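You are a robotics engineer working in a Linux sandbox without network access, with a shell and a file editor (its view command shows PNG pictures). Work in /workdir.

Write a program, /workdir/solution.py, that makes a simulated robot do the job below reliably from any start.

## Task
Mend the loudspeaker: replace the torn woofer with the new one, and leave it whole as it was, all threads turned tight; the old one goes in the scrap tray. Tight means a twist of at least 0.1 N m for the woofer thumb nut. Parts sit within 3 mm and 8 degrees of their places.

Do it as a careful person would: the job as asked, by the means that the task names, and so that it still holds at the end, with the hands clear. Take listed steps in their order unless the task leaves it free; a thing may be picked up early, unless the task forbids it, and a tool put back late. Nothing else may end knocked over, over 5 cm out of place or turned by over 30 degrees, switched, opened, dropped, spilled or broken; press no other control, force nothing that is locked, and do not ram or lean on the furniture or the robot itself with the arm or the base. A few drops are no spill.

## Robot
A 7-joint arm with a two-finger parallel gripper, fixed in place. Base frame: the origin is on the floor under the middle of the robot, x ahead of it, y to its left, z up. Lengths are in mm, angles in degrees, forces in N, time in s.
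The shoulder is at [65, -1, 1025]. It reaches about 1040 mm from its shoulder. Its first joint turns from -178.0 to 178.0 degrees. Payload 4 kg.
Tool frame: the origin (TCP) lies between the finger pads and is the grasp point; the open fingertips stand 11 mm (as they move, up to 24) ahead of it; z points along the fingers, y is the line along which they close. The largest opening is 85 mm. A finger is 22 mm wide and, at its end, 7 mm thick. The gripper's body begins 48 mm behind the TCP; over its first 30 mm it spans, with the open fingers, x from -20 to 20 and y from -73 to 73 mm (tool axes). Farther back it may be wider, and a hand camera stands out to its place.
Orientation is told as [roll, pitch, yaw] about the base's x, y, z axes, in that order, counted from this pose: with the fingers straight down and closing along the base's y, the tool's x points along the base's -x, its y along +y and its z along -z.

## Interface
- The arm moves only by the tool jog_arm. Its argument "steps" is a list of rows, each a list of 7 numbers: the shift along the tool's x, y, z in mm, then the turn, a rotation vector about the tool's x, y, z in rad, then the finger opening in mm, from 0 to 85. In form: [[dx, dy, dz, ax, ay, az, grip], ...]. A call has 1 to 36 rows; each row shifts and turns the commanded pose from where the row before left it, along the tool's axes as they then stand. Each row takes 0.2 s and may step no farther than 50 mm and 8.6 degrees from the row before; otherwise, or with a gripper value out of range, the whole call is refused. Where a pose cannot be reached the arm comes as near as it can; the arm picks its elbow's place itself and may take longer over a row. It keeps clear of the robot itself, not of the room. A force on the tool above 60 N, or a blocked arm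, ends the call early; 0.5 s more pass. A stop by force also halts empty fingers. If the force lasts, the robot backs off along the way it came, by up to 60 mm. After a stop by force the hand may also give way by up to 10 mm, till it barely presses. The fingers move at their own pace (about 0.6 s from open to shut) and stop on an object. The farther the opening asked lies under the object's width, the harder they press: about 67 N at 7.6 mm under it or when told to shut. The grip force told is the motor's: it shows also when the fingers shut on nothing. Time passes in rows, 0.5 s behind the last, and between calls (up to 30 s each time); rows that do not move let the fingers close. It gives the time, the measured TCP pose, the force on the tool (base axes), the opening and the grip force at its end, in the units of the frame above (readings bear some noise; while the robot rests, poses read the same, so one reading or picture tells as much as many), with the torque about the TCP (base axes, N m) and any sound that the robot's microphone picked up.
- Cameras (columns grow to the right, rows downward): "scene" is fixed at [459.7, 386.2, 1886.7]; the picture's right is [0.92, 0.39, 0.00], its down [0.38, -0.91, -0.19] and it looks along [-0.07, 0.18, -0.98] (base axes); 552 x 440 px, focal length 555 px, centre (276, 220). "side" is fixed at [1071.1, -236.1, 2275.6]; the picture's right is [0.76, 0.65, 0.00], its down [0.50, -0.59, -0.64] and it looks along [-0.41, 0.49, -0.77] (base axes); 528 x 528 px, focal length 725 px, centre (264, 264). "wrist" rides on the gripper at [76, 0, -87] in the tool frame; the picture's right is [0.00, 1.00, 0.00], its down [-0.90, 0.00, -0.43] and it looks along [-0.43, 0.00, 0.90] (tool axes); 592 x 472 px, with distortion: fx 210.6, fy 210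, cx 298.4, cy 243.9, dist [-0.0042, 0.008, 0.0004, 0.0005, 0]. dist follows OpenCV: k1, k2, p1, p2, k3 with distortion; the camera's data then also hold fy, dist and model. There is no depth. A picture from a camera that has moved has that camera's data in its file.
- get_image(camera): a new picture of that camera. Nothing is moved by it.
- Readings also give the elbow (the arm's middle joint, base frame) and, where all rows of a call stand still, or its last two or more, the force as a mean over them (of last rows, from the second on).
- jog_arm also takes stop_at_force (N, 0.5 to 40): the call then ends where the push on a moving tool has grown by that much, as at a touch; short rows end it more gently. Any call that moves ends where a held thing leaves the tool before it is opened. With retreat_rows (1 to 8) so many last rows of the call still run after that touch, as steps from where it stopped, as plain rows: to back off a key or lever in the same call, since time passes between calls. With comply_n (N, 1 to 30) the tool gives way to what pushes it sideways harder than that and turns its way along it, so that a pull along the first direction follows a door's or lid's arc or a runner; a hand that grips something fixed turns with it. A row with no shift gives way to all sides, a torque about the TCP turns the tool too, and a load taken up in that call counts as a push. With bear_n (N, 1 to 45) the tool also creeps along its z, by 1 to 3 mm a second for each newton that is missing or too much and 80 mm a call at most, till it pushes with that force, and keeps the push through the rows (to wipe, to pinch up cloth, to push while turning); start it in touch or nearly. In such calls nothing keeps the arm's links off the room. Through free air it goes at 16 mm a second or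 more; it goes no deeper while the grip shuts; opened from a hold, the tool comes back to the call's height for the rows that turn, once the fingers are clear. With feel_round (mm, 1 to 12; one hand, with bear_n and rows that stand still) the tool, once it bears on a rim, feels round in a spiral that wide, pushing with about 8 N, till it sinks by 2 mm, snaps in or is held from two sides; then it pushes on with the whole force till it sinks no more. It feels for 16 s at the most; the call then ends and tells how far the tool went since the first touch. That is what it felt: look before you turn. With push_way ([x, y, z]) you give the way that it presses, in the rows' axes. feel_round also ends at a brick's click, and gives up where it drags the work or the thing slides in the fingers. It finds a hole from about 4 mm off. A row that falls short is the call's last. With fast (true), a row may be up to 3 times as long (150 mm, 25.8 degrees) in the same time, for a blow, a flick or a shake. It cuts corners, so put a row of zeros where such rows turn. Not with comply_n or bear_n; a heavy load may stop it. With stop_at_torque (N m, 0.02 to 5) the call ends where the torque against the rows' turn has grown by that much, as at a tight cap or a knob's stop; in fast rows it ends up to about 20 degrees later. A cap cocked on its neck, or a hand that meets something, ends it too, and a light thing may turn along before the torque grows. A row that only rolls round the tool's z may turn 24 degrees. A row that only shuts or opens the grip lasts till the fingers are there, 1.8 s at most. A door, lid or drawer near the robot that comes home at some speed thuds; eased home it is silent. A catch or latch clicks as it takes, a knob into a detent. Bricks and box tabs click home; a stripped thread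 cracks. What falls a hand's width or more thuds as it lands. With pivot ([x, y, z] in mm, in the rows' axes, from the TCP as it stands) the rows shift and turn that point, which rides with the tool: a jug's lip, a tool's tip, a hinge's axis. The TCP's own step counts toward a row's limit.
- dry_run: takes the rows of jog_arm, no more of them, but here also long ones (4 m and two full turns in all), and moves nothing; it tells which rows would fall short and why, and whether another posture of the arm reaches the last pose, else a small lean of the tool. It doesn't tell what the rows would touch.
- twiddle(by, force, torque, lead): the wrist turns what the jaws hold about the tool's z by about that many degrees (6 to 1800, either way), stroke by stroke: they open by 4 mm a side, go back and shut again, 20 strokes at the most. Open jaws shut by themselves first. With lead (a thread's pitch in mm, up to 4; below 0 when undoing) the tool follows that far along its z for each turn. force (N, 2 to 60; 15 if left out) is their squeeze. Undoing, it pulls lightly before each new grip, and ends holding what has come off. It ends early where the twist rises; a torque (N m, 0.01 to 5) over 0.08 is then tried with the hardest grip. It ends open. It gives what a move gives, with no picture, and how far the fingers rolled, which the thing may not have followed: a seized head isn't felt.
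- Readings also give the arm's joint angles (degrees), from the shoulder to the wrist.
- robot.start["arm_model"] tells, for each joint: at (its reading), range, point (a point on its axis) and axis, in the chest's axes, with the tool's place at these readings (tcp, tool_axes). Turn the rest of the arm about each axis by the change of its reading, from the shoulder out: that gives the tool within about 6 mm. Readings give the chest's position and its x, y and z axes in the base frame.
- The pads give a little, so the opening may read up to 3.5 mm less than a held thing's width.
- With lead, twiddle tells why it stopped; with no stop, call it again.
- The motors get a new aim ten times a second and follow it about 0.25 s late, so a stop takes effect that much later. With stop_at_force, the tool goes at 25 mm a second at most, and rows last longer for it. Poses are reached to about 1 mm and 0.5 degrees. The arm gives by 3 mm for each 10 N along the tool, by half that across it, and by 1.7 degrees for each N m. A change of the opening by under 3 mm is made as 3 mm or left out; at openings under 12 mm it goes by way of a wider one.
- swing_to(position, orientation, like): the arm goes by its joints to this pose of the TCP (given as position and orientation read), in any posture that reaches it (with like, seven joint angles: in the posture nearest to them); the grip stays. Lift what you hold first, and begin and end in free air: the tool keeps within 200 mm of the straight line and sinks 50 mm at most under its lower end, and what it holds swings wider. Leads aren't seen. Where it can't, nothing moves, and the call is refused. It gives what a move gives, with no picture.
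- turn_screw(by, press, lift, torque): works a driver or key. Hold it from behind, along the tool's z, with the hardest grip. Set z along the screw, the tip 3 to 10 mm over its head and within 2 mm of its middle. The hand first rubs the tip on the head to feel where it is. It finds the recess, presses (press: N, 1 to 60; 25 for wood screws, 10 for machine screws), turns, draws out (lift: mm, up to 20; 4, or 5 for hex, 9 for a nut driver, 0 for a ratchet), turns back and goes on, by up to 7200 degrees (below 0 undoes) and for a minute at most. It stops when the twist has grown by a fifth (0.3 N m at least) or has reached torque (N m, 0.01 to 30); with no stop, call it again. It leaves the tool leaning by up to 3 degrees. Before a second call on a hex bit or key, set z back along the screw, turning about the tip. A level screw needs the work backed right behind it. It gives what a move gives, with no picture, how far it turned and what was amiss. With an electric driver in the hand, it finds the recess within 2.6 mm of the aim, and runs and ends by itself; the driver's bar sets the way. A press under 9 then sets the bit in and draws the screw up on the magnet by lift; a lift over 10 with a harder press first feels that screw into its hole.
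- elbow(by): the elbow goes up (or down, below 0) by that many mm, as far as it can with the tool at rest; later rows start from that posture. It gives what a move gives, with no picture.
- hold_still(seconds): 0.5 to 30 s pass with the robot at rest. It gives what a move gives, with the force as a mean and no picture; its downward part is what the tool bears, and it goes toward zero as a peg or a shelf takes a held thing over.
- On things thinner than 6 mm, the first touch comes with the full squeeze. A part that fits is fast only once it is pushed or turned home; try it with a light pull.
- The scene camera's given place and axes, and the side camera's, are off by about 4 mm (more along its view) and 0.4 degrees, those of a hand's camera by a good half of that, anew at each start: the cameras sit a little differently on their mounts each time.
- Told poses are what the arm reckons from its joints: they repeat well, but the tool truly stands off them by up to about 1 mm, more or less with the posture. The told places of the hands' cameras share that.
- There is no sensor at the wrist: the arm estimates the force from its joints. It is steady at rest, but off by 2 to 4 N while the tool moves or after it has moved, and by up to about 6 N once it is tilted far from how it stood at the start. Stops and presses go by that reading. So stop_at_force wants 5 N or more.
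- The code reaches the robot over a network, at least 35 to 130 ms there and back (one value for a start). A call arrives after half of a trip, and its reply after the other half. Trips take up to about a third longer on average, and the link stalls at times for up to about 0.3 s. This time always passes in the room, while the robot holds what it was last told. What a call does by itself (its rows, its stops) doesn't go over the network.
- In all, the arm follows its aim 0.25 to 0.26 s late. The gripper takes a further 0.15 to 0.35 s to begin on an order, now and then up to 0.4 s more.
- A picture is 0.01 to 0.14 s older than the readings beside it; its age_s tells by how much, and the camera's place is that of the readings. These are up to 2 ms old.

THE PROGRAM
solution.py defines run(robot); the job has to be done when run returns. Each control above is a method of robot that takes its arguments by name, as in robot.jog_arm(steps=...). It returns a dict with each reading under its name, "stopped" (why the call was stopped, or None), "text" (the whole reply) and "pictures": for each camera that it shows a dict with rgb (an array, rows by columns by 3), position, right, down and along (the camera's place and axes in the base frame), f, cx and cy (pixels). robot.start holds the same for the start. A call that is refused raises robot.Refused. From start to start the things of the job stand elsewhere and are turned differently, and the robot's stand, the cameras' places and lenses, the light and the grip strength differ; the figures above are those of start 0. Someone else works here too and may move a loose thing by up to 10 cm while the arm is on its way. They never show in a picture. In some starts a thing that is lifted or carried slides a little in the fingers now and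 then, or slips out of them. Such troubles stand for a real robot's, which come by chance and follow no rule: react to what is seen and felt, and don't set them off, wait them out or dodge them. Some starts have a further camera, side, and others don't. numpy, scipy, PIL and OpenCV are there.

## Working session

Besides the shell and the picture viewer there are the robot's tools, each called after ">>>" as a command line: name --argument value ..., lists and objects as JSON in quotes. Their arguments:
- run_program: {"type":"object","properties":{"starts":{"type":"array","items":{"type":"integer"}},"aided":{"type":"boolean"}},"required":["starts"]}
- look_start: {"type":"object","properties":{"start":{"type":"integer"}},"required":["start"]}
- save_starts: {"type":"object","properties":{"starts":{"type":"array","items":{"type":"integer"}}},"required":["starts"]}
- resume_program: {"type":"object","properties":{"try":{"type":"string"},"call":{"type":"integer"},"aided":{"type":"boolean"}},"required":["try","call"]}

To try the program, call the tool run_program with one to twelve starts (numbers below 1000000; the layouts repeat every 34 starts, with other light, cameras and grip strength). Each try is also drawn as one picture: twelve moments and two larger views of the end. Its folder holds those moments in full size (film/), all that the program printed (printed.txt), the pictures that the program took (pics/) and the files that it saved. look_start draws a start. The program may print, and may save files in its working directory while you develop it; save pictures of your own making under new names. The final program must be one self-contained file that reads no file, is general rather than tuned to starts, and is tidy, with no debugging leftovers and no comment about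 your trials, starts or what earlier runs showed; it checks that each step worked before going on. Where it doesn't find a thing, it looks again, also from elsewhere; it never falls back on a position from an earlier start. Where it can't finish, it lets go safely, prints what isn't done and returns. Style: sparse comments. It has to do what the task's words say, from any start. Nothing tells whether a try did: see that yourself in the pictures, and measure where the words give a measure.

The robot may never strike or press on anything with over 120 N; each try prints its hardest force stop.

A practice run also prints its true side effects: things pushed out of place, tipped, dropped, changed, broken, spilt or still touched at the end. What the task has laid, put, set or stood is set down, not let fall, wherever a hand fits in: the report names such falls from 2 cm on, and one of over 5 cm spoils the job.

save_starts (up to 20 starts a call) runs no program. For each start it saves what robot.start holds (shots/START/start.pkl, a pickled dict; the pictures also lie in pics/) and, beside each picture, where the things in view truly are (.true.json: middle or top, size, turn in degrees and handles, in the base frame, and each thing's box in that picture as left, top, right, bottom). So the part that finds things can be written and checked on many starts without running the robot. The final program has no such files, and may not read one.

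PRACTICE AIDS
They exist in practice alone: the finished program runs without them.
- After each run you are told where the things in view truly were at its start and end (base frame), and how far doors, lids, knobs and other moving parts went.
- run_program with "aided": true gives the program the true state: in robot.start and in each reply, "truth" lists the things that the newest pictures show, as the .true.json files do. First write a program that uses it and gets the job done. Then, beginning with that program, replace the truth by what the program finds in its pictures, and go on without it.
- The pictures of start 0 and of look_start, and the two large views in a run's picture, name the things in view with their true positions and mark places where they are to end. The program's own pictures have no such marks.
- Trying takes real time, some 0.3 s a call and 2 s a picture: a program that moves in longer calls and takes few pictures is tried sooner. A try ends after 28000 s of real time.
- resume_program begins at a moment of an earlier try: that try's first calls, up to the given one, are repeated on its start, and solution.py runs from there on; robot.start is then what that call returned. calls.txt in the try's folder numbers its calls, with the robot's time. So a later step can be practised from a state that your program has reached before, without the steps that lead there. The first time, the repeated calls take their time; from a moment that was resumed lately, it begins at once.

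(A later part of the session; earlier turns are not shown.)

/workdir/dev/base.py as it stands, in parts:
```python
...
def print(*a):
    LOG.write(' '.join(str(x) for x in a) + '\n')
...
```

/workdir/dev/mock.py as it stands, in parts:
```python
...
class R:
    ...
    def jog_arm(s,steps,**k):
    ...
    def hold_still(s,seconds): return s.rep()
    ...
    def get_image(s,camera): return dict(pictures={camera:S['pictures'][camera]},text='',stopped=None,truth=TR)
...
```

>>> run_program --starts '[3,4,6,11,14,15,17,18,26,28,29,30]' --aided true

```text
start 3: the program ran to its end; ended at 1585 s after 601 calls; force stops 0; side effects: none; picture: runs/016_start3/film.png
truly, at the start (base frame, mm): new woofer middle [90.0, 561.0, 790.0], turned 9.0 degrees; woofer thumb nut middle [223.0, 433.0, 872.0], turned 0.0 degrees; woofer thumb nut middle [223.0, 537.0, 872.0], turned 0.0 degrees; woofer thumb nut middle [327.0, 433.0, 872.0], turned 0.0 degrees; woofer thumb nut middle [327.0, 537.0, 872.0], turned 0.0 degrees; speaker guard middle [275.0, 485.0, 878.0], turned 0.0 degrees; torn woofer middle [275.0, 485.0, 840.0], turned 0.0 degrees; scrap tray top [580.0, 500.0, 763.0], turned 0.0 degrees; loudspeaker middle [315.0, 485.0, 816.0], turned 0.0 degrees; repair board middle [290.0, 465.0, 754.0], turned 0.0 degrees
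truly, at the end (base frame, mm): new woofer middle [275.0, 485.0, 840.0], turned 0.0 degrees; woofer thumb nut middle [223.0, 433.0, 872.0], turned 178.0 degrees; woofer thumb nut middle [223.0, 537.0, 872.0], turned -160.0 degrees; woofer thumb nut middle [327.0, 433.0, 872.0], turned -149.0 degrees; woofer thumb nut middle [327.0, 537.0, 872.0], turned -149.0 degrees; speaker guard middle [275.0, 485.0, 878.0], turned 0.0 degrees; torn woofer middle [578.0, 503.0, 794.0], turned 0.0 degrees; scrap tray top [580.0, 500.0, 763.0], turned 0.0 degrees; loudspeaker middle [315.0, 485.0, 816.0], turned 0.0 degrees; repair board middle [290.0, 465.0, 754.0], turned 0.0 degrees; pencil middle [75.0, 690.0, 753.0], turned 0.0 degrees; scrap tray middle [580.0, 500.0, 771.0], turned 0.0 degrees; pencil middle [51.0, 690.0, 753.0], turned 0.0 degrees; heavy stapler lever middle [215.0, 887.0, 954.0], turned to -0.0 degrees (shut 0.0, open 32.0); pencil middle [27.0, 690.0, 753.0], turned 0.0 degrees; pencil middle [3.0, 690.0, 753.0], turned 0.0 degrees
truly, parts that move: heavy stapler lever turns from 0 (shut) to 32 (open) degrees: -0 at the start, -0 to -0 on the way, -0 at the end; label printer print key slides from 0 (shut) to 3 (open) mm: -0 at the start, -0 to -0 on the way, -0 at the end; postal scale tare key slides from 0 (shut) to 3 (open) mm: -0 at the start, -0 to -0 on the way, -0 at the end; postal scale power key slides from 0 (shut) to 3 (open) mm: -0 at the start, -0 to -0 on the way, -0 at the end; hole punch lever turns from 0 (shut) to 34 (open) degrees: -0 at the start, -0 to -0 on the way, -0 at the end; adding machine seven key slides from 0 (shut) to 3 (open) mm: -0 at the start, -0 to -0 on the way, -0 at the end; adding machine eight key slides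 from 0 (shut) to 3 (open) mm: -0 at the start, -0 to -0 on the way, -0 at the end; adding machine nine key slides from 0 (shut) to 3 (open) mm: -0 at the start, -0 to -0 on the way, -0 at the end
The loudspeaker is mended.

start 4: the program ran to its end; ended at 1530 s after 555 calls; force stops 0; side effects: none; picture: runs/016_start4/film.png
truly, at the start (base frame, mm): new woofer middle [5.0, 562.0, 790.0], turned -140.0 degrees; woofer thumb nut middle [173.0, 533.0, 872.0], turned 0.0 degrees; woofer thumb nut middle [173.0, 637.0, 872.0], turned 0.0 degrees; woofer thumb nut middle [277.0, 533.0, 872.0], turned 0.0 degrees; woofer thumb nut middle [277.0, 637.0, 872.0], turned 0.0 degrees; speaker guard middle [225.0, 585.0, 878.0], turned 0.0 degrees; torn woofer middle [225.0, 585.0, 840.0], turned 0.0 degrees; scrap tray top [530.0, 600.0, 763.0], turned 0.0 degrees; loudspeaker middle [265.0, 585.0, 816.0], turned 0.0 degrees; repair board middle [240.0, 565.0, 754.0], turned 0.0 degrees
truly, at the end (base frame, mm): new woofer middle [225.0, 585.0, 840.0], turned -180.0 degrees; woofer thumb nut middle [173.0, 533.0, 872.0], turned -13.0 degrees; woofer thumb nut middle [172.0, 637.0, 872.0], turned -1.0 degrees; woofer thumb nut middle [277.0, 533.0, 872.0], turned -16.0 degrees; woofer thumb nut middle [276.0, 637.0, 872.0], turned -2.0 degrees; speaker guard middle [225.0, 585.0, 878.0], turned 0.0 degrees; torn woofer middle [530.0, 602.0, 794.0], turned -1.0 degrees; scrap tray top [530.0, 600.0, 763.0], turned 0.0 degrees; loudspeaker middle [265.0, 585.0, 816.0], turned 0.0 degrees; repair board middle [240.0, 565.0, 754.0], turned 0.0 degrees; pencil middle [25.0, 790.0, 753.0], turned 0.0 degrees; scrap tray middle [530.0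, 600.0, 771.0], turned 0.0 degrees; pencil middle [1.0, 790.0, 753.0], turned 0.0 degrees; heavy stapler lever middle [165.0, 987.0, 954.0], turned to -0.0 degrees (shut 0.0, open 32.0); pencil middle [-23.0, 790.0, 753.0], turned 0.0 degrees; pencil middle [-47.0, 790.0, 753.0], turned 0.0 degrees
truly, parts that move: heavy stapler lever turns from 0 (shut) to 32 (open) degrees: -0 at the start, -0 to -0 on the way, -0 at the end; label printer print key slides from 0 (shut) to 3 (open) mm: -0 at the start, -0 to -0 on the way, -0 at the end; postal scale tare key slides from 0 (shut) to 3 (open) mm: -0 at the start, -0 to -0 on the way, -0 at the end; postal scale power key slides from 0 (shut) to 3 (open) mm: -0 at the start, -0 to -0 on the way, -0 at the end; hole punch lever turns from 0 (shut) to 34 (open) degrees: -0 at the start, -0 to -0 on the way, -0 at the end; adding machine power key slides from 0 (shut) to 3 (open) mm: -0 at the start, -0 to -0 on the way, -0 at the end
The loudspeaker is mended.

start 6: the program ran to its end; ended at 1562 s after 598 calls; force stops 0; side effects: none; picture: runs/016_start6/film.png
truly, at the start (base frame, mm): new woofer middle [10.0, 597.0, 790.0], turned -101.0 degrees; woofer thumb nut middle [173.0, 483.0, 872.0], turned 0.0 degrees; woofer thumb nut middle [173.0, 587.0, 872.0], turned 0.0 degrees; woofer thumb nut middle [277.0, 483.0, 872.0], turned 0.0 degrees; woofer thumb nut middle [277.0, 587.0, 872.0], turned 0.0 degrees; speaker guard middle [225.0, 535.0, 878.0], turned 0.0 degrees; torn woofer middle [225.0, 535.0, 840.0], turned 0.0 degrees; scrap tray top [530.0, 550.0, 763.0], turned 0.0 degrees
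truly, at the end (base frame, mm): new woofer middle [225.0, 536.0, 840.0], turned -90.0 degrees; woofer thumb nut middle [173.0, 483.0, 872.0], turned -21.0 degrees; woofer thumb nut middle [173.0, 587.0, 872.0], turned 7.0 degrees; woofer thumb nut middle [277.0, 483.0, 872.0], turned -85.0 degrees; woofer thumb nut middle [277.0, 587.0, 872.0], turned -56.0 degrees; speaker guard middle [225.0, 535.0, 878.0], turned 0.0 degrees; torn woofer middle [526.0, 551.0, 794.0], turned 0.0 degrees; scrap tray top [530.0, 550.0, 763.0], turned 0.0 degrees; loudspeaker middle [265.0, 535.0, 816.0], turned 0.0 degrees; repair board middle [240.0, 515.0, 754.0], turned 0.0 degrees; pencil middle [25.0, 740.0, 753.0], turned 0.0 degrees; scrap tray middle [530.0, 550.0, 771.0], turned 0.0 degrees; pencil middle [1.0, 740.0, 753.0], turned 0.0 degrees; heavy stapler lever middle [165.0, 937.0, 954.0], turned to -0.0 degrees (shut 0.0, open 32.0); pencil middle [-23.0, 740.0, 753.0], turned 0.0 degrees; pencil middle [-47.0, 740.0, 753.0], turned 0.0 degrees
truly, parts that move: heavy stapler lever turns from 0 (shut) to 32 (open) degrees: -0 at the start, -0 to -0 on the way, -0 at the end; label printer print key slides from 0 (shut) to 3 (open) mm: -0 at the start, -0 to -0 on the way, -0 at the end; postal scale tare key slides from 0 (shut) to 3 (open) mm: -0 at the start, -0 to -0 on the way, -0 at the end; postal scale power key slides from 0 (shut) to 3 (open) mm: -0 at the start, -0 to -0 on the way, -0 at the end; hole punch lever turns from 0 (shut) to 34 (open) degrees: -0 at the start, -0 to -0 on the way, -0 at the end; adding machine four key slides from 0 (shut) to 3 (open) mm: -0 at the start, -0 to -0 on the way, -0 at the end; adding machine five key slides from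 0 (shut) to 3 (open) mm: -0 at the start, -0 to -0 on the way, -0 at the end; adding machine six key slides from 0 (shut) to 3 (open) mm: -0 at the start, -0 to -0 on the way, -0 at the end
The loudspeaker is mended.

start 11: the program ran to its end; ended at 1565 s after 593 calls; force stops 0; side effects: none; picture: runs/016_start11/film.png
truly, at the start (base frame, mm): new woofer middle [409.0, 509.0, 790.0], turned 90.0 degrees; woofer thumb nut middle [499.0, 325.0, 872.0], turned -45.0 degrees; woofer thumb nut middle [573.0, 399.0, 872.0], turned -45.0 degrees; woofer thumb nut middle [573.0, 252.0, 872.0], turned -45.0 degrees; woofer thumb nut middle [646.0, 325.0, 872.0], turned -45.0 degrees; speaker guard middle [573.0, 325.0, 878.0], turned -45.0 degrees; torn woofer middle [573.0, 325.0, 840.0], turned -45.0 degrees; scrap tray top [799.0, 120.0, 763.0], turned -45.0 degrees
truly, at the end (base frame, mm): new woofer middle [573.0, 325.0, 840.0], turned 45.0 degrees; woofer thumb nut middle [499.0, 325.0, 872.0], turned -135.0 degrees; woofer thumb nut middle [573.0, 398.0, 872.0], turned -53.0 degrees; woofer thumb nut middle [573.0, 251.0, 872.0], turned -128.0 degrees; woofer thumb nut middle [646.0, 325.0, 872.0], turned -45.0 degrees; speaker guard middle [573.0, 325.0, 878.0], turned -45.0 degrees; torn woofer middle [802.0, 122.0, 794.0], turned -45.0 degrees; scrap tray top [799.0, 120.0, 763.0], turned -45.0 degrees; loudspeaker middle [601.0, 297.0, 816.0], turned -45.0 degrees; repair board middle [569.0, 300.0, 754.0], turned -45.0 degrees; pencil middle [576.0, 612.0, 753.0], turned -45.0 degrees; scrap tray middle [799.0, 120.0, 771.0], turned -45.0 degrees; pencil middle [559.0, 629.0, 753.0], turned -45.0 degrees;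 heavy stapler lever middle [814.0, 652.0, 954.0], turned to -0.0 degrees (shut 0.0, open 32.0); pencil middle [542.0, 646.0, 753.0], turned -45.0 degrees; speaker leaflet middle [957.0, 215.0, 893.0], turned -45.0 degrees
truly, parts that move: heavy stapler lever turns from 0 (shut) to 32 (open) degrees: -0 at the start, -0 to -0 on the way, -0 at the end; label printer print key slides from 0 (shut) to 3 (open) mm: -0 at the start, -0 to -0 on the way, -0 at the end; postal scale tare key slides from 0 (shut) to 3 (open) mm: -0 at the start, -0 to -0 on the way, -0 at the end; postal scale power key slides from 0 (shut) to 3 (open) mm: -0 at the start, -0 to -0 on the way, -0 at the end; hole punch lever turns from 0 (shut) to 34 (open) degrees: -0 at the start, -0 to -0 on the way, -0 at the end; hole punch chad tray slides from 0 (shut) to 120 (open) mm: 0 at the start, 0 to 0 on the way, 0 at the end
The loudspeaker is mended.

start 14: the program ran to its end; ended at 1543 s after 583 calls; force stops 0; side effects: none; picture: runs/016_start14/film.png
truly, at the start (base frame, mm): new woofer middle [450.0, 492.0, 790.0], turned -115.0 degrees; woofer thumb nut middle [464.0, 290.0, 872.0], turned -45.0 degrees; woofer thumb nut middle [537.0, 364.0, 872.0], turned -45.0 degrees; woofer thumb nut middle [537.0, 216.0, 872.0], turned -45.0 degrees; woofer thumb nut middle [611.0, 290.0, 872.0], turned -45.0 degrees; speaker guard middle [537.0, 290.0, 878.0], turned -45.0 degrees; torn woofer middle [537.0, 290.0, 840.0], turned -45.0 degrees; scrap tray top [764.0, 85.0, 763.0], turned -45.0 degrees
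truly, at the end (base frame, mm): new woofer middle [538.0, 291.0, 840.0], turned -135.0 degrees; woofer thumb nut middle [464.0, 291.0, 872.0], turned -146.0 degrees; woofer thumb nut middle [537.0, 364.0, 872.0], turned -61.0 degrees; woofer thumb nut middle [537.0, 217.0, 872.0], turned -145.0 degrees; woofer thumb nut middle [611.0, 291.0, 872.0], turned -45.0 degrees; speaker guard middle [537.0, 291.0, 878.0], turned -45.0 degrees; torn woofer middle [765.0, 86.0, 794.0], turned -45.0 degrees; scrap tray top [764.0, 85.0, 763.0], turned -45.0 degrees; loudspeaker middle [566.0, 263.0, 816.0], turned -45.0 degrees; repair board middle [534.0, 266.0, 754.0], turned -45.0 degrees; pencil middle [541.0, 576.0, 753.0], turned -45.0 degrees; scrap tray middle [764.0, 85.0, 771.0], turned -45.0 degrees; pencil middle [524.0, 593.0, 753.0], turned -45.0 degrees; heavy stapler lever middle [779.0, 617.0, 954.0], turned to -0.0 degrees (shut 0.0, open 32.0); pencil middle [507.0, 610.0, 753.0], turned -45.0 degrees; pencil middle [490.0, 627.0, 753.0], turned -45.0 degrees
truly, parts that move: heavy stapler lever turns from 0 (shut) to 32 (open) degrees: -0 at the start, -0 to -0 on the way, -0 at the end; label printer print key slides from 0 (shut) to 3 (open) mm: -0 at the start, -0 to -0 on the way, -0 at the end; postal scale tare key slides from 0 (shut) to 3 (open) mm: -0 at the start, -0 to -0 on the way, -0 at the end; postal scale power key slides from 0 (shut) to 3 (open) mm: -0 at the start, -0 to -0 on the way, -0 at the end; hole punch lever turns from 0 (shut) to 34 (open) degrees: -0 at the start, -0 to -0 on the way, -0 at the end; adding machine one key slides from 0 (shut) to 3 (open) mm: -0 at the start, -0 to -0 on the way, -0 at the end; adding machine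 two key slides from 0 (shut) to 3 (open) mm: -0 at the start, -0 to -0 on the way, -0 at the end; adding machine three key slides from 0 (shut) to 3 (open) mm: -0 at the start, -0 to -0 on the way, -0 at the end
The loudspeaker is mended.

start 15: the program ran to its end; ended at 1578 s after 598 calls; force stops 0; side effects: none; picture: runs/016_start15/film.png
truly, at the start (base frame, mm): new woofer middle [286.0, 347.0, 790.0], turned -105.0 degrees; woofer thumb nut middle [428.0, 255.0, 872.0], turned -45.0 degrees; woofer thumb nut middle [502.0, 328.0, 872.0], turned -45.0 degrees; woofer thumb nut middle [502.0, 181.0, 872.0], turned -45.0 degrees; woofer thumb nut middle [576.0, 255.0, 872.0], turned -45.0 degrees; speaker guard middle [502.0, 255.0, 878.0], turned -45.0 degrees; torn woofer middle [502.0, 255.0, 840.0], turned -45.0 degrees; scrap tray top [728.0, 50.0, 763.0], turned -45.0 degrees; loudspeaker middle [530.0, 226.0, 816.0], turned -45.0 degrees; repair board middle [498.0, 230.0, 754.0], turned -45.0 degrees; pencil middle [506.0, 541.0, 753.0], turned -45.0 degrees
truly, at the end (base frame, mm): new woofer middle [501.0, 256.0, 840.0], turned -135.0 degrees; woofer thumb nut middle [428.0, 256.0, 872.0], turned 163.0 degrees; woofer thumb nut middle [502.0, 330.0, 872.0], turned -163.0 degrees; woofer thumb nut middle [502.0, 182.0, 872.0], turned 134.0 degrees; woofer thumb nut middle [575.0, 256.0, 872.0], turned -158.0 degrees; speaker guard middle [502.0, 256.0, 878.0], turned -45.0 degrees; torn woofer middle [727.0, 53.0, 794.0], turned -45.0 degrees; scrap tray top [728.0, 50.0, 763.0], turned -45.0 degrees; loudspeaker middle [530.0, 228.0, 816.0], turned -45.0 degrees; repair board middle [498.0, 230.0,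 754.0], turned -45.0 degrees; pencil middle [506.0, 541.0, 753.0], turned -45.0 degrees; scrap tray middle [728.0, 50.0, 771.0], turned -45.0 degrees; pencil middle [489.0, 558.0, 753.0], turned -45.0 degrees; heavy stapler lever middle [744.0, 581.0, 954.0], turned to -0.0 degrees (shut 0.0, open 32.0); pencil middle [472.0, 575.0, 753.0], turned -45.0 degrees; pencil middle [455.0, 592.0, 753.0], turned -45.0 degrees
truly, parts that move: heavy stapler lever turns from 0 (shut) to 32 (open) degrees: -0 at the start, -0 to -0 on the way, -0 at the end; label printer print key slides from 0 (shut) to 3 (open) mm: -0 at the start, -0 to -0 on the way, -0 at the end; postal scale tare key slides from 0 (shut) to 3 (open) mm: -0 at the start, -0 to -0 on the way, -0 at the end; postal scale power key slides from 0 (shut) to 3 (open) mm: -0 at the start, -0 to -0 on the way, -0 at the end; hole punch lever turns from 0 (shut) to 34 (open) degrees: -0 at the start, -0 to -0 on the way, -0 at the end; hole punch chad tray slides from 0 (shut) to 120 (open) mm: 0 at the start, 0 to 0 on the way, 0 at the end; adding machine power key slides from 0 (shut) to 3 (open) mm: -0 at the start, -0 to -0 on the way, -0 at the end
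The loudspeaker is mended.

start 17: the program ran to its end; ended at 1590 s after 588 calls; force stops 0; side effects: none; picture: runs/016_start17/film.png
truly, at the start (base frame, mm): new woofer middle [222.0, 388.0, 790.0], turned -131.0 degrees; woofer thumb nut middle [358.0, 255.0, 872.0], turned -45.0 degrees; woofer thumb nut middle [431.0, 328.0, 872.0], turned -45.0 degrees; woofer thumb nut middle [431.0, 181.0, 872.0], turned -45.0 degrees; woofer thumb nut middle [505.0, 255.0, 872.0], turned -45.0 degrees; speaker guard middle [431.0, 255.0, 878.0], turned -45.0 degrees; torn woofer middle [431.0, 255.0, 840.0], turned -45.0 degrees; scrap tray top [658.0, 50.0, 763.0], turned -45.0 degrees; loudspeaker middle [460.0, 226.0, 816.0], turned -45.0 degrees; repair board middle [428.0, 230.0, 754.0], turned -45.0 degrees
truly, at the end (base frame, mm): new woofer middle [431.0, 254.0, 840.0], turned -135.0 degrees; woofer thumb nut middle [357.0, 254.0, 872.0], turned 146.0 degrees; woofer thumb nut middle [430.0, 327.0, 872.0], turned 168.0 degrees; woofer thumb nut middle [431.0, 180.0, 872.0], turned 145.0 degrees; woofer thumb nut middle [504.0, 254.0, 872.0], turned 167.0 degrees; speaker guard middle [431.0, 254.0, 878.0], turned -45.0 degrees; torn woofer middle [658.0, 50.0, 794.0], turned -45.0 degrees; scrap tray top [657.0, 49.0, 763.0], turned -45.0 degrees; loudspeaker middle [459.0, 226.0, 816.0], turned -45.0 degrees; repair board middle [428.0, 230.0, 754.0], turned -45.0 degrees; pencil middle [435.0, 541.0, 753.0], turned -45.0 degrees; scrap tray middle [657.0, 49.0, 771.0], turned -45.0 degrees; pencil middle [418.0, 558.0, 753.0], turned -45.0 degrees; heavy stapler lever middle [673.0, 581.0, 954.0], turned to -0.0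 degrees (shut 0.0, open 32.0); pencil middle [401.0, 575.0, 753.0], turned -45.0 degrees; pencil middle [384.0, 592.0, 753.0], turned -45.0 degrees
truly, parts that move: heavy stapler lever turns from 0 (shut) to 32 (open) degrees: -0 at the start, -0 to -0 on the way, -0 at the end; label printer print key slides from 0 (shut) to 3 (open) mm: -0 at the start, -0 to -0 on the way, -0 at the end; postal scale tare key slides from 0 (shut) to 3 (open) mm: -0 at the start, -0 to -0 on the way, -0 at the end; postal scale power key slides from 0 (shut) to 3 (open) mm: -0 at the start, -0 to -0 on the way, -0 at the end; hole punch lever turns from 0 (shut) to 34 (open) degrees: -0 at the start, -0 to -0 on the way, -0 at the end; adding machine power key slides from 0 (shut) to 3 (open) mm: -0 at the start, -0 to -0 on the way, -0 at the end; hole punch chad tray slides from 0 (shut) to 120 (open) mm: 0 at the start, 0 to 0 on the way, 0 at the end
The loudspeaker is mended.

start 18: the program ran to its end; ended at 1498 s after 573 calls; force stops 0; side effects: none; picture: runs/016_start18/film.png
truly, at the start (base frame, mm): new woofer middle [327.0, 395.0, 790.0], turned 65.0 degrees; woofer thumb nut middle [429.0, 255.0, 872.0], turned -45.0 degrees; woofer thumb nut middle [502.0, 328.0, 872.0], turned -45.0 degrees; woofer thumb nut middle [502.0, 181.0, 872.0], turned -45.0 degrees; woofer thumb nut middle [576.0, 255.0, 872.0], turned -45.0 degrees; speaker guard middle [502.0, 255.0, 878.0], turned -45.0 degrees; torn woofer middle [502.0, 255.0, 840.0], turned -45.0 degrees; scrap tray top [728.0, 49.0, 763.0], turned -45.0 degrees
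truly, at the end (base frame, mm): new woofer middle [503.0, 255.0, 840.0], turned 45.0 degrees; woofer thumb nut middle [429.0, 254.0, 872.0], turned 174.0 degrees; woofer thumb nut middle [502.0, 328.0, 872.0], turned -180.0 degrees; woofer thumb nut middle [503.0, 181.0, 872.0], turned 130.0 degrees; woofer thumb nut middle [576.0, 254.0, 872.0], turned -156.0 degrees; speaker guard middle [502.0, 254.0, 878.0], turned -45.0 degrees; torn woofer middle [729.0, 49.0, 794.0], turned -45.0 degrees; scrap tray top [729.0, 49.0, 763.0], turned -45.0 degrees; loudspeaker middle [531.0, 226.0, 816.0], turned -45.0 degrees; repair board middle [499.0, 230.0, 754.0], turned -45.0 degrees; pencil middle [506.0, 541.0, 753.0], turned -45.0 degrees; scrap tray middle [729.0, 49.0, 771.0], turned -45.0 degrees; pencil middle [489.0, 558.0, 753.0], turned -45.0 degrees; heavy stapler lever middle [744.0, 581.0, 954.0], turned to -0.0 degrees (shut 0.0, open 32.0); pencil middle [472.0, 575.0, 753.0], turned -45.0 degrees; pencil middle [455.0, 592.0, 753.0], turned -45.0 degrees
truly, parts that move: heavy stapler lever turns from 0 (shut) to 32 (open) degrees: -0 at the start, -0 to -0 on the way, -0 at the end; label printer print key slides from 0 (shut) to 3 (open) mm: -0 at the start, -0 to -0 on the way, -0 at the end; postal scale tare key slides from 0 (shut) to 3 (open) mm: -0 at the start, -0 to -0 on the way, -0 at the end; hole punch lever turns from 0 (shut) to 34 (open) degrees: -0 at the start, -0 to -0 on the way, -0 at the end; adding machine three key slides from 0 (shut) to 3 (open) mm: -0 at the start, -0 to -0 on the way, -0 at the end; adding machine plus key slides from 0 (shut) to 3 (open) mm: -0 at the start, -0 to -0 on the way, -0 at the end; adding machine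 six key slides from 0 (shut) to 3 (open) mm: -0 at the start, -0 to -0 on the way, -0 at the end; adding machine minus key slides from 0 (shut) to 3 (open) mm: -0 at the start, -0 to -0 on the way, -0 at the end
The loudspeaker is mended.

start 26: the program ran to its end; ended at 1469 s after 577 calls; force stops 0; side effects: none; picture: runs/016_start26/film.png
truly, at the start (base frame, mm): new woofer middle [319.0, 436.0, 790.0], turned -146.0 degrees; woofer thumb nut middle [358.0, 255.0, 872.0], turned -45.0 degrees; woofer thumb nut middle [431.0, 328.0, 872.0], turned -45.0 degrees; woofer thumb nut middle [431.0, 181.0, 872.0], turned -45.0 degrees; woofer thumb nut middle [505.0, 255.0, 872.0], turned -45.0 degrees; speaker guard middle [431.0, 255.0, 878.0], turned -45.0 degrees; torn woofer middle [431.0, 255.0, 840.0], turned -45.0 degrees; scrap tray top [658.0, 49.0, 763.0], turned -45.0 degrees
truly, at the end (base frame, mm): new woofer middle [431.0, 253.0, 840.0], turned -135.0 degrees; woofer thumb nut middle [358.0, 253.0, 872.0], turned -138.0 degrees; woofer thumb nut middle [431.0, 327.0, 872.0], turned -50.0 degrees; woofer thumb nut middle [431.0, 180.0, 872.0], turned -80.0 degrees; woofer thumb nut middle [505.0, 254.0, 872.0], turned -37.0 degrees; speaker guard middle [431.0, 254.0, 878.0], turned -45.0 degrees; torn woofer middle [657.0, 54.0, 794.0], turned -45.0 degrees; scrap tray top [658.0, 49.0, 763.0], turned -45.0 degrees; loudspeaker middle [460.0, 225.0, 816.0], turned -45.0 degrees; repair board middle [428.0, 230.0, 754.0], turned -45.0 degrees; pencil middle [435.0, 541.0, 753.0], turned -45.0 degrees; scrap tray middle [658.0, 49.0, 771.0], turned -45.0 degrees; pencil middle [418.0, 558.0, 753.0], turned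 -45.0 degrees; heavy stapler lever middle [673.0, 581.0, 954.0], turned to -0.0 degrees (shut 0.0, open 32.0); pencil middle [401.0, 575.0, 753.0], turned -45.0 degrees; speaker leaflet middle [816.0, 144.0, 893.0], turned -45.0 degrees
truly, parts that move: heavy stapler lever turns from 0 (shut) to 32 (open) degrees: -0 at the start, -0 to -0 on the way, -0 at the end; hole punch lever turns from 0 (shut) to 34 (open) degrees: -0 at the start, -0 to -0 on the way, -0 at the end; adding machine one key slides from 0 (shut) to 3 (open) mm: -0 at the start, -0 to -0 on the way, -0 at the end; adding machine two key slides from 0 (shut) to 3 (open) mm: -0 at the start, -0 to -0 on the way, -0 at the end; adding machine three key slides from 0 (shut) to 3 (open) mm: -0 at the start, -0 to -0 on the way, -0 at the end; adding machine plus key slides from 0 (shut) to 3 (open) mm: -0 at the start, -0 to -0 on the way, -0 at the end
The loudspeaker is mended.

start 28: the program ran to its end; ended at 1513 s after 573 calls; force stops 0; side effects: none; picture: runs/016_start28/film.png
truly, at the start (base frame, mm): new woofer middle [34.0, 645.0, 790.0], turned 93.0 degrees; woofer thumb nut middle [173.0, 483.0, 872.0], turned 0.0 degrees; woofer thumb nut middle [173.0, 587.0, 872.0], turned 0.0 degrees; woofer thumb nut middle [277.0, 483.0, 872.0], turned 0.0 degrees; woofer thumb nut middle [277.0, 587.0, 872.0], turned 0.0 degrees; speaker guard middle [225.0, 535.0, 878.0], turned 0.0 degrees; torn woofer middle [225.0, 535.0, 840.0], turned 0.0 degrees; scrap tray top [530.0, 550.0, 763.0], turned 0.0 degrees; loudspeaker middle [265.0, 535.0, 816.0], turned 0.0 degrees; repair board middle [240.0, 515.0, 754.0], turned 0.0 degrees
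truly, at the end (base frame, mm): new woofer middle [225.0, 534.0, 840.0], turned 90.0 degrees; woofer thumb nut middle [173.0, 482.0, 872.0], turned -140.0 degrees; woofer thumb nut middle [173.0, 586.0, 872.0], turned -88.0 degrees; woofer thumb nut middle [277.0, 482.0, 872.0], turned -155.0 degrees; woofer thumb nut middle [277.0, 586.0, 872.0], turned -11.0 degrees; speaker guard middle [225.0, 534.0, 878.0], turned 0.0 degrees; torn woofer middle [532.0, 554.0, 794.0], turned 0.0 degrees; scrap tray top [530.0, 550.0, 763.0], turned 0.0 degrees; loudspeaker middle [265.0, 534.0, 816.0], turned 0.0 degrees; repair board middle [240.0, 515.0, 754.0], turned 0.0 degrees; pencil middle [25.0, 740.0, 753.0], turned 0.0 degrees; scrap tray middle [530.0, 550.0, 771.0], turned 0.0 degrees; pencil middle [1.0, 740.0, 753.0], turned 0.0 degrees; heavy stapler lever middle [165.0, 937.0, 954.0], turned to -0.0 degrees (shut 0.0, open 32.0); pencil middle [-23.0, 740.0, 753.0], turned 0.0 degrees; pencil middle [-47.0, 740.0, 753.0], turned 0.0 degrees
truly, parts that move: heavy stapler lever turns from 0 (shut) to 32 (open) degrees: -0 at the start, -0 to -0 on the way, -0 at the end; label printer print key slides from 0 (shut) to 3 (open) mm: -0 at the start, -0 to -0 on the way, -0 at the end; postal scale tare key slides from 0 (shut) to 3 (open) mm: -0 at the start, -0 to -0 on the way, -0 at the end; postal scale power key slides from 0 (shut) to 3 (open) mm: -0 at the start, -0 to -0 on the way, -0 at the end; hole punch lever turns from 0 (shut) to 34 (open) degrees: -0 at the start, -0 to -0 on the way, -0 at the end; adding machine plus key slides from 0 (shut) to 3 (open) mm: -0 at the start, -0 to -0 on the way, -0 at the end; adding machine minus key slides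 from 0 (shut) to 3 (open) mm: -0 at the start, -0 to -0 on the way, -0 at the end; adding machine nine key slides from 0 (shut) to 3 (open) mm: -0 at the start, -0 to -0 on the way, -0 at the end
The loudspeaker is mended.

start 29: the program ran to its end; ended at 1542 s after 579 calls; force stops 0; side effects: none; picture: runs/016_start29/film.png
truly, at the start (base frame, mm): new woofer middle [33.0, 528.0, 790.0], turned 151.0 degrees; woofer thumb nut middle [223.0, 483.0, 872.0], turned 0.0 degrees; woofer thumb nut middle [223.0, 587.0, 872.0], turned 0.0 degrees; woofer thumb nut middle [327.0, 483.0, 872.0], turned 0.0 degrees; woofer thumb nut middle [327.0, 587.0, 872.0], turned 0.0 degrees; speaker guard middle [275.0, 535.0, 878.0], turned 0.0 degrees; torn woofer middle [275.0, 535.0, 840.0], turned 0.0 degrees; scrap tray top [580.0, 550.0, 763.0], turned 0.0 degrees
truly, at the end (base frame, mm): new woofer middle [274.0, 535.0, 840.0], turned -180.0 degrees; woofer thumb nut middle [222.0, 483.0, 872.0], turned -10.0 degrees; woofer thumb nut middle [222.0, 587.0, 872.0], turned 2.0 degrees; woofer thumb nut middle [326.0, 483.0, 872.0], turned -93.0 degrees; woofer thumb nut middle [326.0, 587.0, 872.0], turned -65.0 degrees; speaker guard middle [274.0, 535.0, 878.0], turned 0.0 degrees; torn woofer middle [579.0, 554.0, 794.0], turned 0.0 degrees; scrap tray top [580.0, 550.0, 763.0], turned 0.0 degrees; loudspeaker middle [314.0, 535.0, 816.0], turned 0.0 degrees; repair board middle [290.0, 515.0, 754.0], turned 0.0 degrees; pencil middle [75.0, 740.0, 753.0], turned 0.0 degrees; scrap tray middle [580.0, 550.0, 771.0], turned 0.0 degrees; pencil middle [51.0, 740.0, 753.0], turned 0.0 degrees; heavy stapler lever middle [215.0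, 937.0, 954.0], turned to -0.0 degrees (shut 0.0, open 32.0); pencil middle [27.0, 740.0, 753.0], turned 0.0 degrees; pencil middle [3.0, 740.0, 753.0], turned 0.0 degrees
truly, parts that move: heavy stapler lever turns from 0 (shut) to 32 (open) degrees: -0 at the start, -0 to -0 on the way, -0 at the end; label printer print key slides from 0 (shut) to 3 (open) mm: -0 at the start, -0 to -0 on the way, -0 at the end; postal scale tare key slides from 0 (shut) to 3 (open) mm: -0 at the start, -0 to -0 on the way, -0 at the end; postal scale power key slides from 0 (shut) to 3 (open) mm: -0 at the start, -0 to -0 on the way, -0 at the end; hole punch lever turns from 0 (shut) to 34 (open) degrees: -0 at the start, -0 to -0 on the way, -0 at the end; adding machine plus key slides from 0 (shut) to 3 (open) mm: -0 at the start, -0 to -0 on the way, -0 at the end; adding machine minus key slides from 0 (shut) to 3 (open) mm: -0 at the start, -0 to -0 on the way, -0 at the end; adding machine nine key slides from 0 (shut) to 3 (open) mm: -0 at the start, -0 to -0 on the way, -0 at the end
The loudspeaker is mended.

start 30: the program ran to its end; ended at 1560 s after 569 calls; force stops 0; side effects: none; picture: runs/016_start30/film.png
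truly, at the start (base frame, mm): new woofer middle [487.0, 535.0, 790.0], turned -42.0 degrees; woofer thumb nut middle [499.0, 325.0, 872.0], turned -45.0 degrees; woofer thumb nut middle [573.0, 399.0, 872.0], turned -45.0 degrees; woofer thumb nut middle [573.0, 252.0, 872.0], turned -45.0 degrees; woofer thumb nut middle [646.0, 325.0, 872.0], turned -45.0 degrees; speaker guard middle [573.0, 325.0, 878.0], turned -45.0 degrees; torn woofer middle [573.0, 325.0, 840.0], turned -45.0 degrees; scrap tray top [799.0, 120.0, 763.0], turned -45.0 degrees
truly, at the end (base frame, mm): new woofer middle [576.0, 326.0, 840.0], turned -45.0 degrees; woofer thumb nut middle [502.0, 326.0, 872.0], turned -165.0 degrees; woofer thumb nut middle [576.0, 400.0, 872.0], turned -58.0 degrees; woofer thumb nut middle [576.0, 252.0, 872.0], turned -139.0 degrees; woofer thumb nut middle [649.0, 326.0, 872.0], turned -56.0 degrees; speaker guard middle [576.0, 326.0, 878.0], turned -45.0 degrees; torn woofer middle [797.0, 123.0, 794.0], turned -45.0 degrees; scrap tray top [800.0, 121.0, 763.0], turned -45.0 degrees; loudspeaker middle [604.0, 298.0, 816.0], turned -45.0 degrees; repair board middle [570.0, 301.0, 754.0], turned -45.0 degrees; pencil middle [576.0, 612.0, 753.0], turned -45.0 degrees; scrap tray middle [800.0, 121.0, 771.0], turned -45.0 degrees; pencil middle [559.0, 629.0, 753.0], turned -45.0 degrees; heavy stapler lever middle [814.0, 652.0, 954.0], turned to -0.0 degrees (shut 0.0, open 32.0); pencil middle [542.0, 646.0, 753.0], turned -45.0 degrees; speaker leaflet middle [957.0, 215.0, 893.0], turned -45.0 degrees
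truly, parts that move: heavy stapler lever turns from 0 (shut) to 32 (open) degrees: -0 at the start, -0 to -0 on the way, -0 at the end; label printer print key slides from 0 (shut) to 3 (open) mm: -0 at the start, -0 to -0 on the way, -0 at the end; postal scale tare key slides from 0 (shut) to 3 (open) mm: -0 at the start, -0 to -0 on the way, -0 at the end; postal scale power key slides from 0 (shut) to 3 (open) mm: -0 at the start, -0 to -0 on the way, -0 at the end; hole punch lever turns from 0 (shut) to 34 (open) degrees: -0 at the start, -0 to -0 on the way, -0 at the end; adding machine power key slides from 0 (shut) to 3 (open) mm: -0 at the start, -0 to -0 on the way, -0 at the end; hole punch chad tray slides from 0 (shut) to 120 (open) mm: 0 at the start, 0 to 0 on the way, 0 at the end
The loudspeaker is mended.
```

```bash
cd /workdir && cp -r src src_v2; for s in 3 4 6 11 14 15 17 18 26 28 29 30; do echo "== $s: $(grep -c 'twi ' runs/016_start$s/log.txt) twiddles, $(grep -c feel_round runs/016_start$s/log.txt) feel; $(grep -E '^!|left the tool|thud|crack' runs/016_start$s/log.txt | cut -c1-150 | sed 's/F \[.*j7//' | tr '\n' '|' | cut -c1-600)"; done
```

```text
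== 3: 10 twiddles, 0 feel;   #563 jog 14  t1512 (-182.6 -25.5 72.2 y-0.3 t-1.5,-1.0)  -23.7 ez1363 ['stopped in row 8: the held thing |!  seat Dropped it slipped out of the fingers|
== 4: 8 twiddles, 0 feel; 
== 6: 8 twiddles, 0 feel;   #489 jog 9 stop_at_force=40 t1306 (78.5 -41.5 51.5 y-67.3 t-0.1,-0.5)  -50.0 ez1347 ['stopped in row 9: th|!  take Dropped it slipped out of the fingers|
== 11: 8 twiddles, 0 feel;   #557 jog 15  t1497 (-378.9 -46.7 73.2 y-0.2 t-0.2,-2.9)  -45.4 ez1283 ['stopped in row 3: the held thing |!  seat Dropped it slipped out of the fingers|
== 14: 8 twiddles, 0 feel; 
== 15: 8 twiddles, 0 feel; 
== 17: 10 twiddles, 0 feel; 
== 18: 8 twiddles, 0 feel; 
== 26: 8 twiddles, 0 feel; 
== 28: 8 twiddles, 0 feel; 
== 29: 8 twiddles, 0 feel; 
== 30: 8 twiddles, 0 feel; 
```

```bash
cd /workdir && awk '/> fit_nut \[1 1\]/,/> fit_nut \[-1 1\]/' runs/016_start4/log.txt | grep -v truth | cut -c1-330 | sed 's/; the commanded pose.*//' | tail -42
```

```text
     fit 1 views 36 (52.3 52.3 20.0 y70.3 t-0.0,-0.0) q1.00 
     fit 1 views 36 (41.8 55.9 20.0 y70.3 t-0.0,-0.0) q0.55 
   = check_grip  -> 0.56  held (0.2 -0.4 -31.7 y0.3 t-0.2,-0.0)
  #371 jog 1  t928 (52.3 51.8 49.1 y70.5 t-0.0,0.2) F [0.7, 0.5, -1.4] Tz 0.07 gap 17.9 47.1 j7 74.9 ez1205 
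  #372 jog 2  t929 (52.0 52.1 49.7 y70.5 t0.1,0.2) F [0.7, -0.6, -0.5] Tz 0.08 gap 17.9 48.3 j7 74.9 ez1206 
  #373 jog 14 stop_at_force=7.00 t932 (52.0 51.9 40.3 y70.5 t0.1,0.2) F [0.1, -2.0, 5.6] Tz 0.01 gap 17.9 47.5 j7 74.3 ez1203 
   = seat (52.0 52.0 -0.0 y-0.0 t0.0,0.0) 16.00 9.00 -> None  
  #374 jog 10 fast=True stop_at_torque=0.40 t937 (52.0 52.0 39.0 y-154.0 t0.2,0.2) F [1.0, -2.1, 5.2] Tz 0.09 gap 17.9 21.0 j7 -120.0 ez1217 
  #375 jog 1  t938 (52.1 51.9 36.1 y-153.6 t0.2,0.2) F [2.1, -0.4, 0.3] Tz 0.14 gap 25.0 0.0 j7 -119.5 ez1216 
  #376 jog 33  t946 (51.9 51.8 42.3 y116.4 t0.1,0.0) F [0.8, -1.2, -0.3] Tz 0.09 gap 25.0 0.2 j7 137.4 ez1244 
  #377 jog 2  t946 (51.6 52.0 42.6 y116.3 t0.2,0.1) F [0.9, -0.7, -0.4] Tz 0.03 gap 25.0 0.0 j7 137.2 ez1244 
  #378 jog 13 fast=True stop_at_torque=0.40 t953 (51.9 51.9 41.8 y176.2 t0.0,0.2) F [-0.4, -1.3, 0.1] Tz 0.07 gap 17.2 17.2 j7 -146.7 ez1198 
  #379 jog 13 fast=True t959 (52.6 52.3 40.4 y116.3 t0.1,0.0) F [0.5, -0.4, 0.1] Tz -0.06 gap 24.6 0.1 j7 121.7 ez1211 
  #380 jog 13 fast=True stop_at_torque=0.40 t968 (52.0 51.5 39.4 y176.4 t0.0,0.2) F [0.2, -1.0, 0.5] Tz 0.18 gap 17.6 17.4 j7 -145.7 ez1192 
  #381 jog 13 fast=True t974 (52.2 52.5 39.8 y116.6 t-0.0,0.1) F [1.6, -0.2, 0.7] Tz 0.18 gap 25.0 0.0 j7 121.8 ez1209 
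  #382 jog 13 fast=True stop_at_torque=0.40 t980 (52.0 52.2 37.6 y176.2 t-0.1,0.1) F [2.3, -0.8, -0.1] Tz 0.15 gap 17.9 16.9 j7 -145.9 ez1191 
  #383 jog 13 fast=True t986 (52.1 52.0 38.0 y116.4 t-0.0,0.1) F [0.4, 0.1, 1.0] Tz 0.11 gap 25.0 0.0 j7 120.9 ez1206 
  #384 jog 13 fast=True stop_at_torque=0.40 t992 (52.0 52.3 36.8 y176.2 t-0.1,0.1) F [0.9, 0.0, 0.1] Tz 0.01 gap 17.2 17.4 j7 -147.7 ez1202 
  #385 jog 13 fast=True t998 (52.2 51.7 37.4 y116.4 t-0.1,0.0) F [0.6, -0.3, -0.1] Tz 0.01 gap 25.4 0.1 j7 120.9 ez1206 
  #386 jog 13 fast=True stop_at_torque=0.40 t1008 (52.0 52.2 36.6 y176.3 t-0.1,0.2) F [1.0, -0.2, 0.2] Tz 0.0 gap 17.6 18.4 j7 -147.5 ez1202 
  #387 jog 13 fast=True t1014 (52.0 52.3 38.1 y116.4 t0.1,0.0) F [0.3, -0.6, 1.4] Tz 0.15 gap 25.7 0.1 j7 120.8 ez1207 
  #388 jog 13 fast=True stop_at_torque=0.40 t1020 (51.8 52.1 36.7 y176.1 t-0.2,0.2) F [1.4, -0.2, -0.9] Tz 0.03 gap 17.9 18.4 j7 -147.8 ez1201 
  #389 jog 13 fast=True t1026 (52.2 52.3 36.9 y116.5 t0.0,0.2) F [0.4, 0.1, 1.7] Tz 0.01 gap 25.4 0.1 j7 121.2 ez1206 
  #390 jog 13 fast=True stop_at_torque=0.40 t1033 (52.0 52.0 35.7 y176.3 t0.1,0.2) F [0.4, -1.0, 0.9] Tz 0.04 gap 17.2 16.9 j7 -147.1 ez1202 
  #391 jog 13 fast=True t1039 (52.3 52.3 37.3 y116.4 t-0.0,0.1) F [0.9, -0.7, 0.2] Tz 0.04 gap 24.6 0.0 j7 121.4 ez1207 
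  #392 jog 13 fast=True stop_at_torque=0.40 t1045 (51.9 51.9 35.9 y176.1 t-0.1,0.2) F [0.5, -0.4, 2.8] Tz 0.04 gap 17.2 16.9 j7 -145.9 ez1190 
  #393 jog 13 fast=True t1051 (52.2 52.2 35.4 y116.2 t-0.0,0.1) F [0.0, -1.7, -0.2] Tz 0.06 gap 24.6 0.0 j7 120.6 ez1206 
  #394 jog 1  t1052 (52.0 52.3 35.4 y116.1 t-0.0,0.1) F [-0.1, -1.8, -0.2] Tz 0.06 gap 24.6 0.0 j7 120.5 ez1206 
  #395 jog 15  t1056 (51.7 51.6 37.0 y-4.2 t0.0,0.2) F [1.2, 0.1, 0.6] Tz 0.1 gap 24.6 0.0 j7 5.2 ez1227 
  #396 jog 2  t1057 (52.1 51.9 37.2 y-4.1 t0.0,0.2) F [0.4, -0.4, 0.4] Tz 0.05 gap 24.6 0.0 j7 5.3 ez1226 
  #397 twi 0 by=720 lead=0.80 torque=0.25 t1071 (52.2 51.9 37.2 y-91.0 t-0.0,-0.1) F [0.6, 0.1, 0.1] Tz 0.05 gap 26.1 0.1 j7 -76.8 ez1238 ['fingers rolled: 69.0', 'strokes: 3', 'stopped: the twist at the wrist rose to the torque asked for']
  #398 twi 0 by=90 lead=0.80 torque=0.25 t1082 (52.0 51.9 37.3 y-92.4 t-0.0,-0.1) F [0.9, 0.2, 0.4] Tz 0.11 gap 26.1 0.0 j7 -78.0 ez1237 ['fingers rolled: 2.0', 'strokes: 2', 'stopped: the twist at the wrist rose to the torque asked for']
   = tighten  -> None  
  #399 jog 2  t1083 (51.6 51.4 94.0 y-92.4 t-0.0,-0.1) F [1.0, -0.7, -0.8] Tz 0.11 gap 26.1 0.1 j7 -76.8 ez1241 
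  #400 jog 12  t1086 (52.3 51.9 94.9 y0.1 t-0.0,0.1) F [0.6, -0.5, 0.3] Tz -0.13 gap 26.1 0.0 j7 13.3 ez1236 
  #401 jog 3 stop_at_force=15 t1088 (52.1 52.1 68.5 y0.1 t-0.1,0.1) F [0.4, -0.1, 0.4] Tz -0.06 gap 26.1 0.1 j7 12.4 ez1233 
  #402 hol 0 seconds=0.50 t1089 (52.0 52.2 69.0 y0.2 t-0.0,0.1) F [0.5, -0.2, 0.4] Tz -0.07 gap 26.1 0.0 j7 12.4 ez1235 
  #403 PIC wrist
     fit 1 views 36 (52.4 51.8 3.0 y-0.0 t-0.0,-0.0) q0.68 
   = locate (-228.3 -583.0 -827.0 y-0.4 t-0.0,-0.0) -> None  seen (52.4 51.8 3.0 y-0.0 t-0.0,-0.0)
   = bring nut (78.3 42.6 -0.0 y71.0 t-0.0,-0.0) (79.0 42.0 0.0 y-0.0 t0.0,0.0) <function Job.fit_nut.<locals>.deliver a 3 -> (52.4 51.8 3.0 y-0.0 t-0.0,-0.0)  
> fit_nut [-1 1] #403
```

```bash
cd /workdir && for s in 3 11; do echo "== $s"; python3 dev/dg.py runs/016_start$s "> fit_guard" 30 | cut -c1-200; done; echo == 6;  python3 dev/dg.py runs/016_start6 "#489" 9 | cut -c1-200; for s in 3 17; do grep 'twi ' runs/016_start$s/log.txt | sed 's/ (.*ez[0-9]*//' | cut -c1-170; done
```

```text
== 3
> fit_guard  #536
541 TRUE nut(-52,-52,13)/0 nut(-52,52,13)/0 nut(52,52,13)/0
551 spot [(-389.0 -55.1 -100.5 y179.7 t-4.1,-3.0) 0.59]
556 loc  (-389.6 -55.2 -100.5 y-0.5 t-4.1,-3.0) q0.53
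#563 jog 14  t1512 (-182.6 -25.5 72.2 y-0.3 t-1.5,-1.0) F [-2.8, -2.1, 0.0] gap 0.0 32.2 j7 -23.7 ez1363 ['row 8: the held thing left the tool
563 !  seat Dropped it slipped out of the fingers
567 TRUE spe(-224,-29,-81)/0
573 spot_fallen [(-225.5 -29.1 -100.2 y-0.2 t0.2,0.3) 0.85]
577 loc  (-225.5 -29.1 -100.2 y-0.1 t0.2,0.3) q0.80
587 TRUE spe(2,1,45)/0
587 check_grip  -> 0.22  held (0.1 -0.4 -44.7 y-0.1 t-0.6,-0.5)
600 TRUE spe(1,0,19)/0
600 loc  (-0.0 0.1 0.0 y0.0 t0.0,0.0) q0.81
== 11
> fit_guard  #529
534 TRUE nut(-52,52,13)/0
544 spot [(-441.7 -55.5 -105.6 y-0.2 t-0.2,-3.2) 0.63]
549 loc  (-441.4 -55.6 -105.6 y-0.1 t-0.2,-3.2) q0.75
#557 jog 15  t1497 (-378.9 -46.7 73.2 y-0.2 t-0.2,-2.9) F [-3.1, 2.6, 2.8] gap 0.0 34.6 j7 -45.4 ez1283 ['row 3: the held thing left the tool
557 !  seat Dropped it slipped out of the fingers
561 TRUE spe(-431,-58,-85)/3
567 spot_fallen [(-429.5 -57.3 -105.2 y0.7 t-0.5,-2.9) 0.73]
571 loc  (-429.1 -57.6 -105.2 y0.6 t-0.5,-2.9) q0.69
581 TRUE spe(1,1,47)/1
581 check_grip  -> 0.69  held (0.3 1.1 -44.8 y0.0 t0.5,-0.4)
592 TRUE spe(0,0,19)/0
592 loc  (-0.0 0.2 -0.0 y-0.0 t-0.0,0.0) q0.79
== 6
#489 jog 9 stop_at_force=40 t1306 (78.5 -41.5 51.5 y-67.3 t-0.1,-0.5) F [2.4, 0.1, -0.7] gap 2.3 0.0 j7 -50.0 ez1347 ['row 9: the held thing left the tool
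489 !  take Dropped it slipped out of the fingers
504 spot_nut [(76.5 -41.5 0.4 y0.1 t-0.1,3.6) 0.88]
509 loc  (78.3 -41.4 0.4 y-57.2 t-0.0,0.0) q0.67
519 TRUE nut(52,-52,29)/0
519 check_grip  -> 0.56  held (0.2 -0.9 -31.7 y-0.1 t0.0,-0.1)
551 tighten 
556 TRUE nut(52,-52,13)/0
556 loc  (52.0 -51.7 3.0 y4.4 t-0.0,-0.0) q0.91
  #353 twi 0 by=720 lead=0.80 torque=0.25 t893 ['fingers rolled: 52.0', 'strokes: 2', 'stopped: the twist at the wrist rose to the torque asked for']
  #354 twi 0 by=90 lead=0.80 torque=0.25 t901 ['fingers rolled: 90.0', 'strokes: 2']
  #360 twi 0 by=720 lead=0.80 torque=0.25 t920 ['fingers rolled: 2.0', 'strokes: 2', 'stopped: the twist at the wrist rose to the torque asked for']
  #361 twi 0 by=90 lead=0.80 torque=0.25 t935 ['fingers rolled: 63.0', 'strokes: 3', 'stopped: the twist at the wrist rose to the torque asked for']
  #414 twi 0 by=720 lead=0.80 torque=0.25 t1096 ['fingers rolled: 72.0', 'strokes: 3', 'stopped: the twist at the wrist rose to the torque asked for']
  #415 twi 0 by=90 lead=0.80 torque=0.25 t1107 ['fingers rolled: 2.0', 'strokes: 2', 'stopped: the twist at the wrist rose to the torque asked for']
  #470 twi 0 by=720 lead=0.80 torque=0.25 t1283 ['fingers rolled: 258.0', 'strokes: 4', 'stopped: the twist at the wrist rose to the torque asked for']
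  #471 twi 0 by=90 lead=0.80 torque=0.25 t1295 ['fingers rolled: 2.0', 'strokes: 2', 'stopped: the twist at the wrist rose to the torque asked for']
  #530 twi 0 by=720 lead=0.80 torque=0.25 t1456 ['fingers rolled: 19.0', 'strokes: 2', 'stopped: the twist at the wrist rose to the torque asked for']
  #531 twi 0 by=90 lead=0.80 torque=0.25 t1468 ['fingers rolled: 2.0', 'strokes: 2', 'stopped: the twist at the wrist rose to the torque asked for']
  #372 twi 0 by=720 lead=0.80 torque=0.25 t916 ['fingers rolled: 18.0', 'strokes: 2', 'stopped: the twist at the wrist rose to the torque asked for']
  #373 twi 0 by=90 lead=0.80 torque=0.25 t928 ['fingers rolled: 2.0', 'strokes: 2', 'stopped: the twist at the wrist rose to the torque asked for']
  #421 twi 0 by=720 lead=0.80 torque=0.25 t1104 ['fingers rolled: 509.0', 'strokes: 5', 'stopped: the twist at the wrist rose to the torque asked for']
  #422 twi 0 by=90 lead=0.80 torque=0.25 t1116 ['fingers rolled: 1.0', 'strokes: 2', 'stopped: the twist at the wrist rose to the torque asked for']
  #474 twi 0 by=720 lead=0.80 torque=0.25 t1285 ['fingers rolled: 228.0', 'strokes: 3', 'stopped: the twist at the wrist rose to the torque asked for']
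  #475 twi 0 by=90 lead=0.80 torque=0.25 t1296 ['fingers rolled: 2.0', 'strokes: 2', 'stopped: the twist at the wrist rose to the torque asked for']
  #532 twi 0 by=720 lead=0.80 torque=0.25 t1464 ['fingers rolled: 30.0', 'strokes: 2', 'stopped: the twist at the wrist rose to the torque asked for']
  #533 twi 0 by=90 lead=0.80 torque=0.25 t1473 ['fingers rolled: 90.0', 'strokes: 2']
  #537 twi 0 by=720 lead=0.80 torque=0.25 t1498 ['fingers rolled: 68.0', 'strokes: 4', 'stopped: the twist at the wrist rose to the torque asked for']
  #538 twi 0 by=90 lead=0.80 torque=0.25 t1514 ['fingers rolled: 59.0', 'strokes: 2', 'stopped: the twist at the wrist rose to the torque asked for']
```

```bash
cd /workdir && grep -n "rolled" src_v1/*.py dev/*.py | head; sed -n '358,364p' runs/016_start3/calls.txt | cut -c1-150; cat > solution.py <<'EOF'
import numpy as np
def run(robot):
    s = robot.start
    print([k for k in s if k not in ('pictures',)])
    p = np.array(s['position'])
    def nut():
        r = robot.get_image(camera='wrist')
        t = min((t for t in r['truth'] if 'nut' in t['name']), key=lambda t: np.linalg.norm(np.array(t['centre']) - p))
        return {k: t[k] for k in t if k in ('centre', 'yaw', 'turn', 'turned')}, list(t)
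    print(nut())
    robot.jog_arm(steps=[[0, 0, 0, 0, 0, 0, 0]])
    for i in range(16):
        r = robot.jog_arm(steps=[[0, 0, 0, 0, 0, np.radians(1.0) * (i > 0), 0]] + [[0, 0, 0, 0, 0, 0, 0]] * 3)
        T = np.mean([robot.hold_still(seconds=0.5)['ft_torque'][2] for _ in range(4)])
        if i == 0: T0 = T
        print(i, 'yaw %.2f' % r['orientation'][2], 'Tz %.3f' % (T - T0), nut()[0])
        if abs(T - T0) > 0.45: break
    robot.jog_arm(steps=[[0, 0, 0, 0, 0, 0, 26]])
EOF
```

```text
358 906.9 s jog_arm
359 908.7 s jog_arm
360 920.1 s twiddle
361 935.0 s twiddle
362 936.0 s jog_arm
363 938.9 s jog_arm
364 940.5 s jog_arm
```

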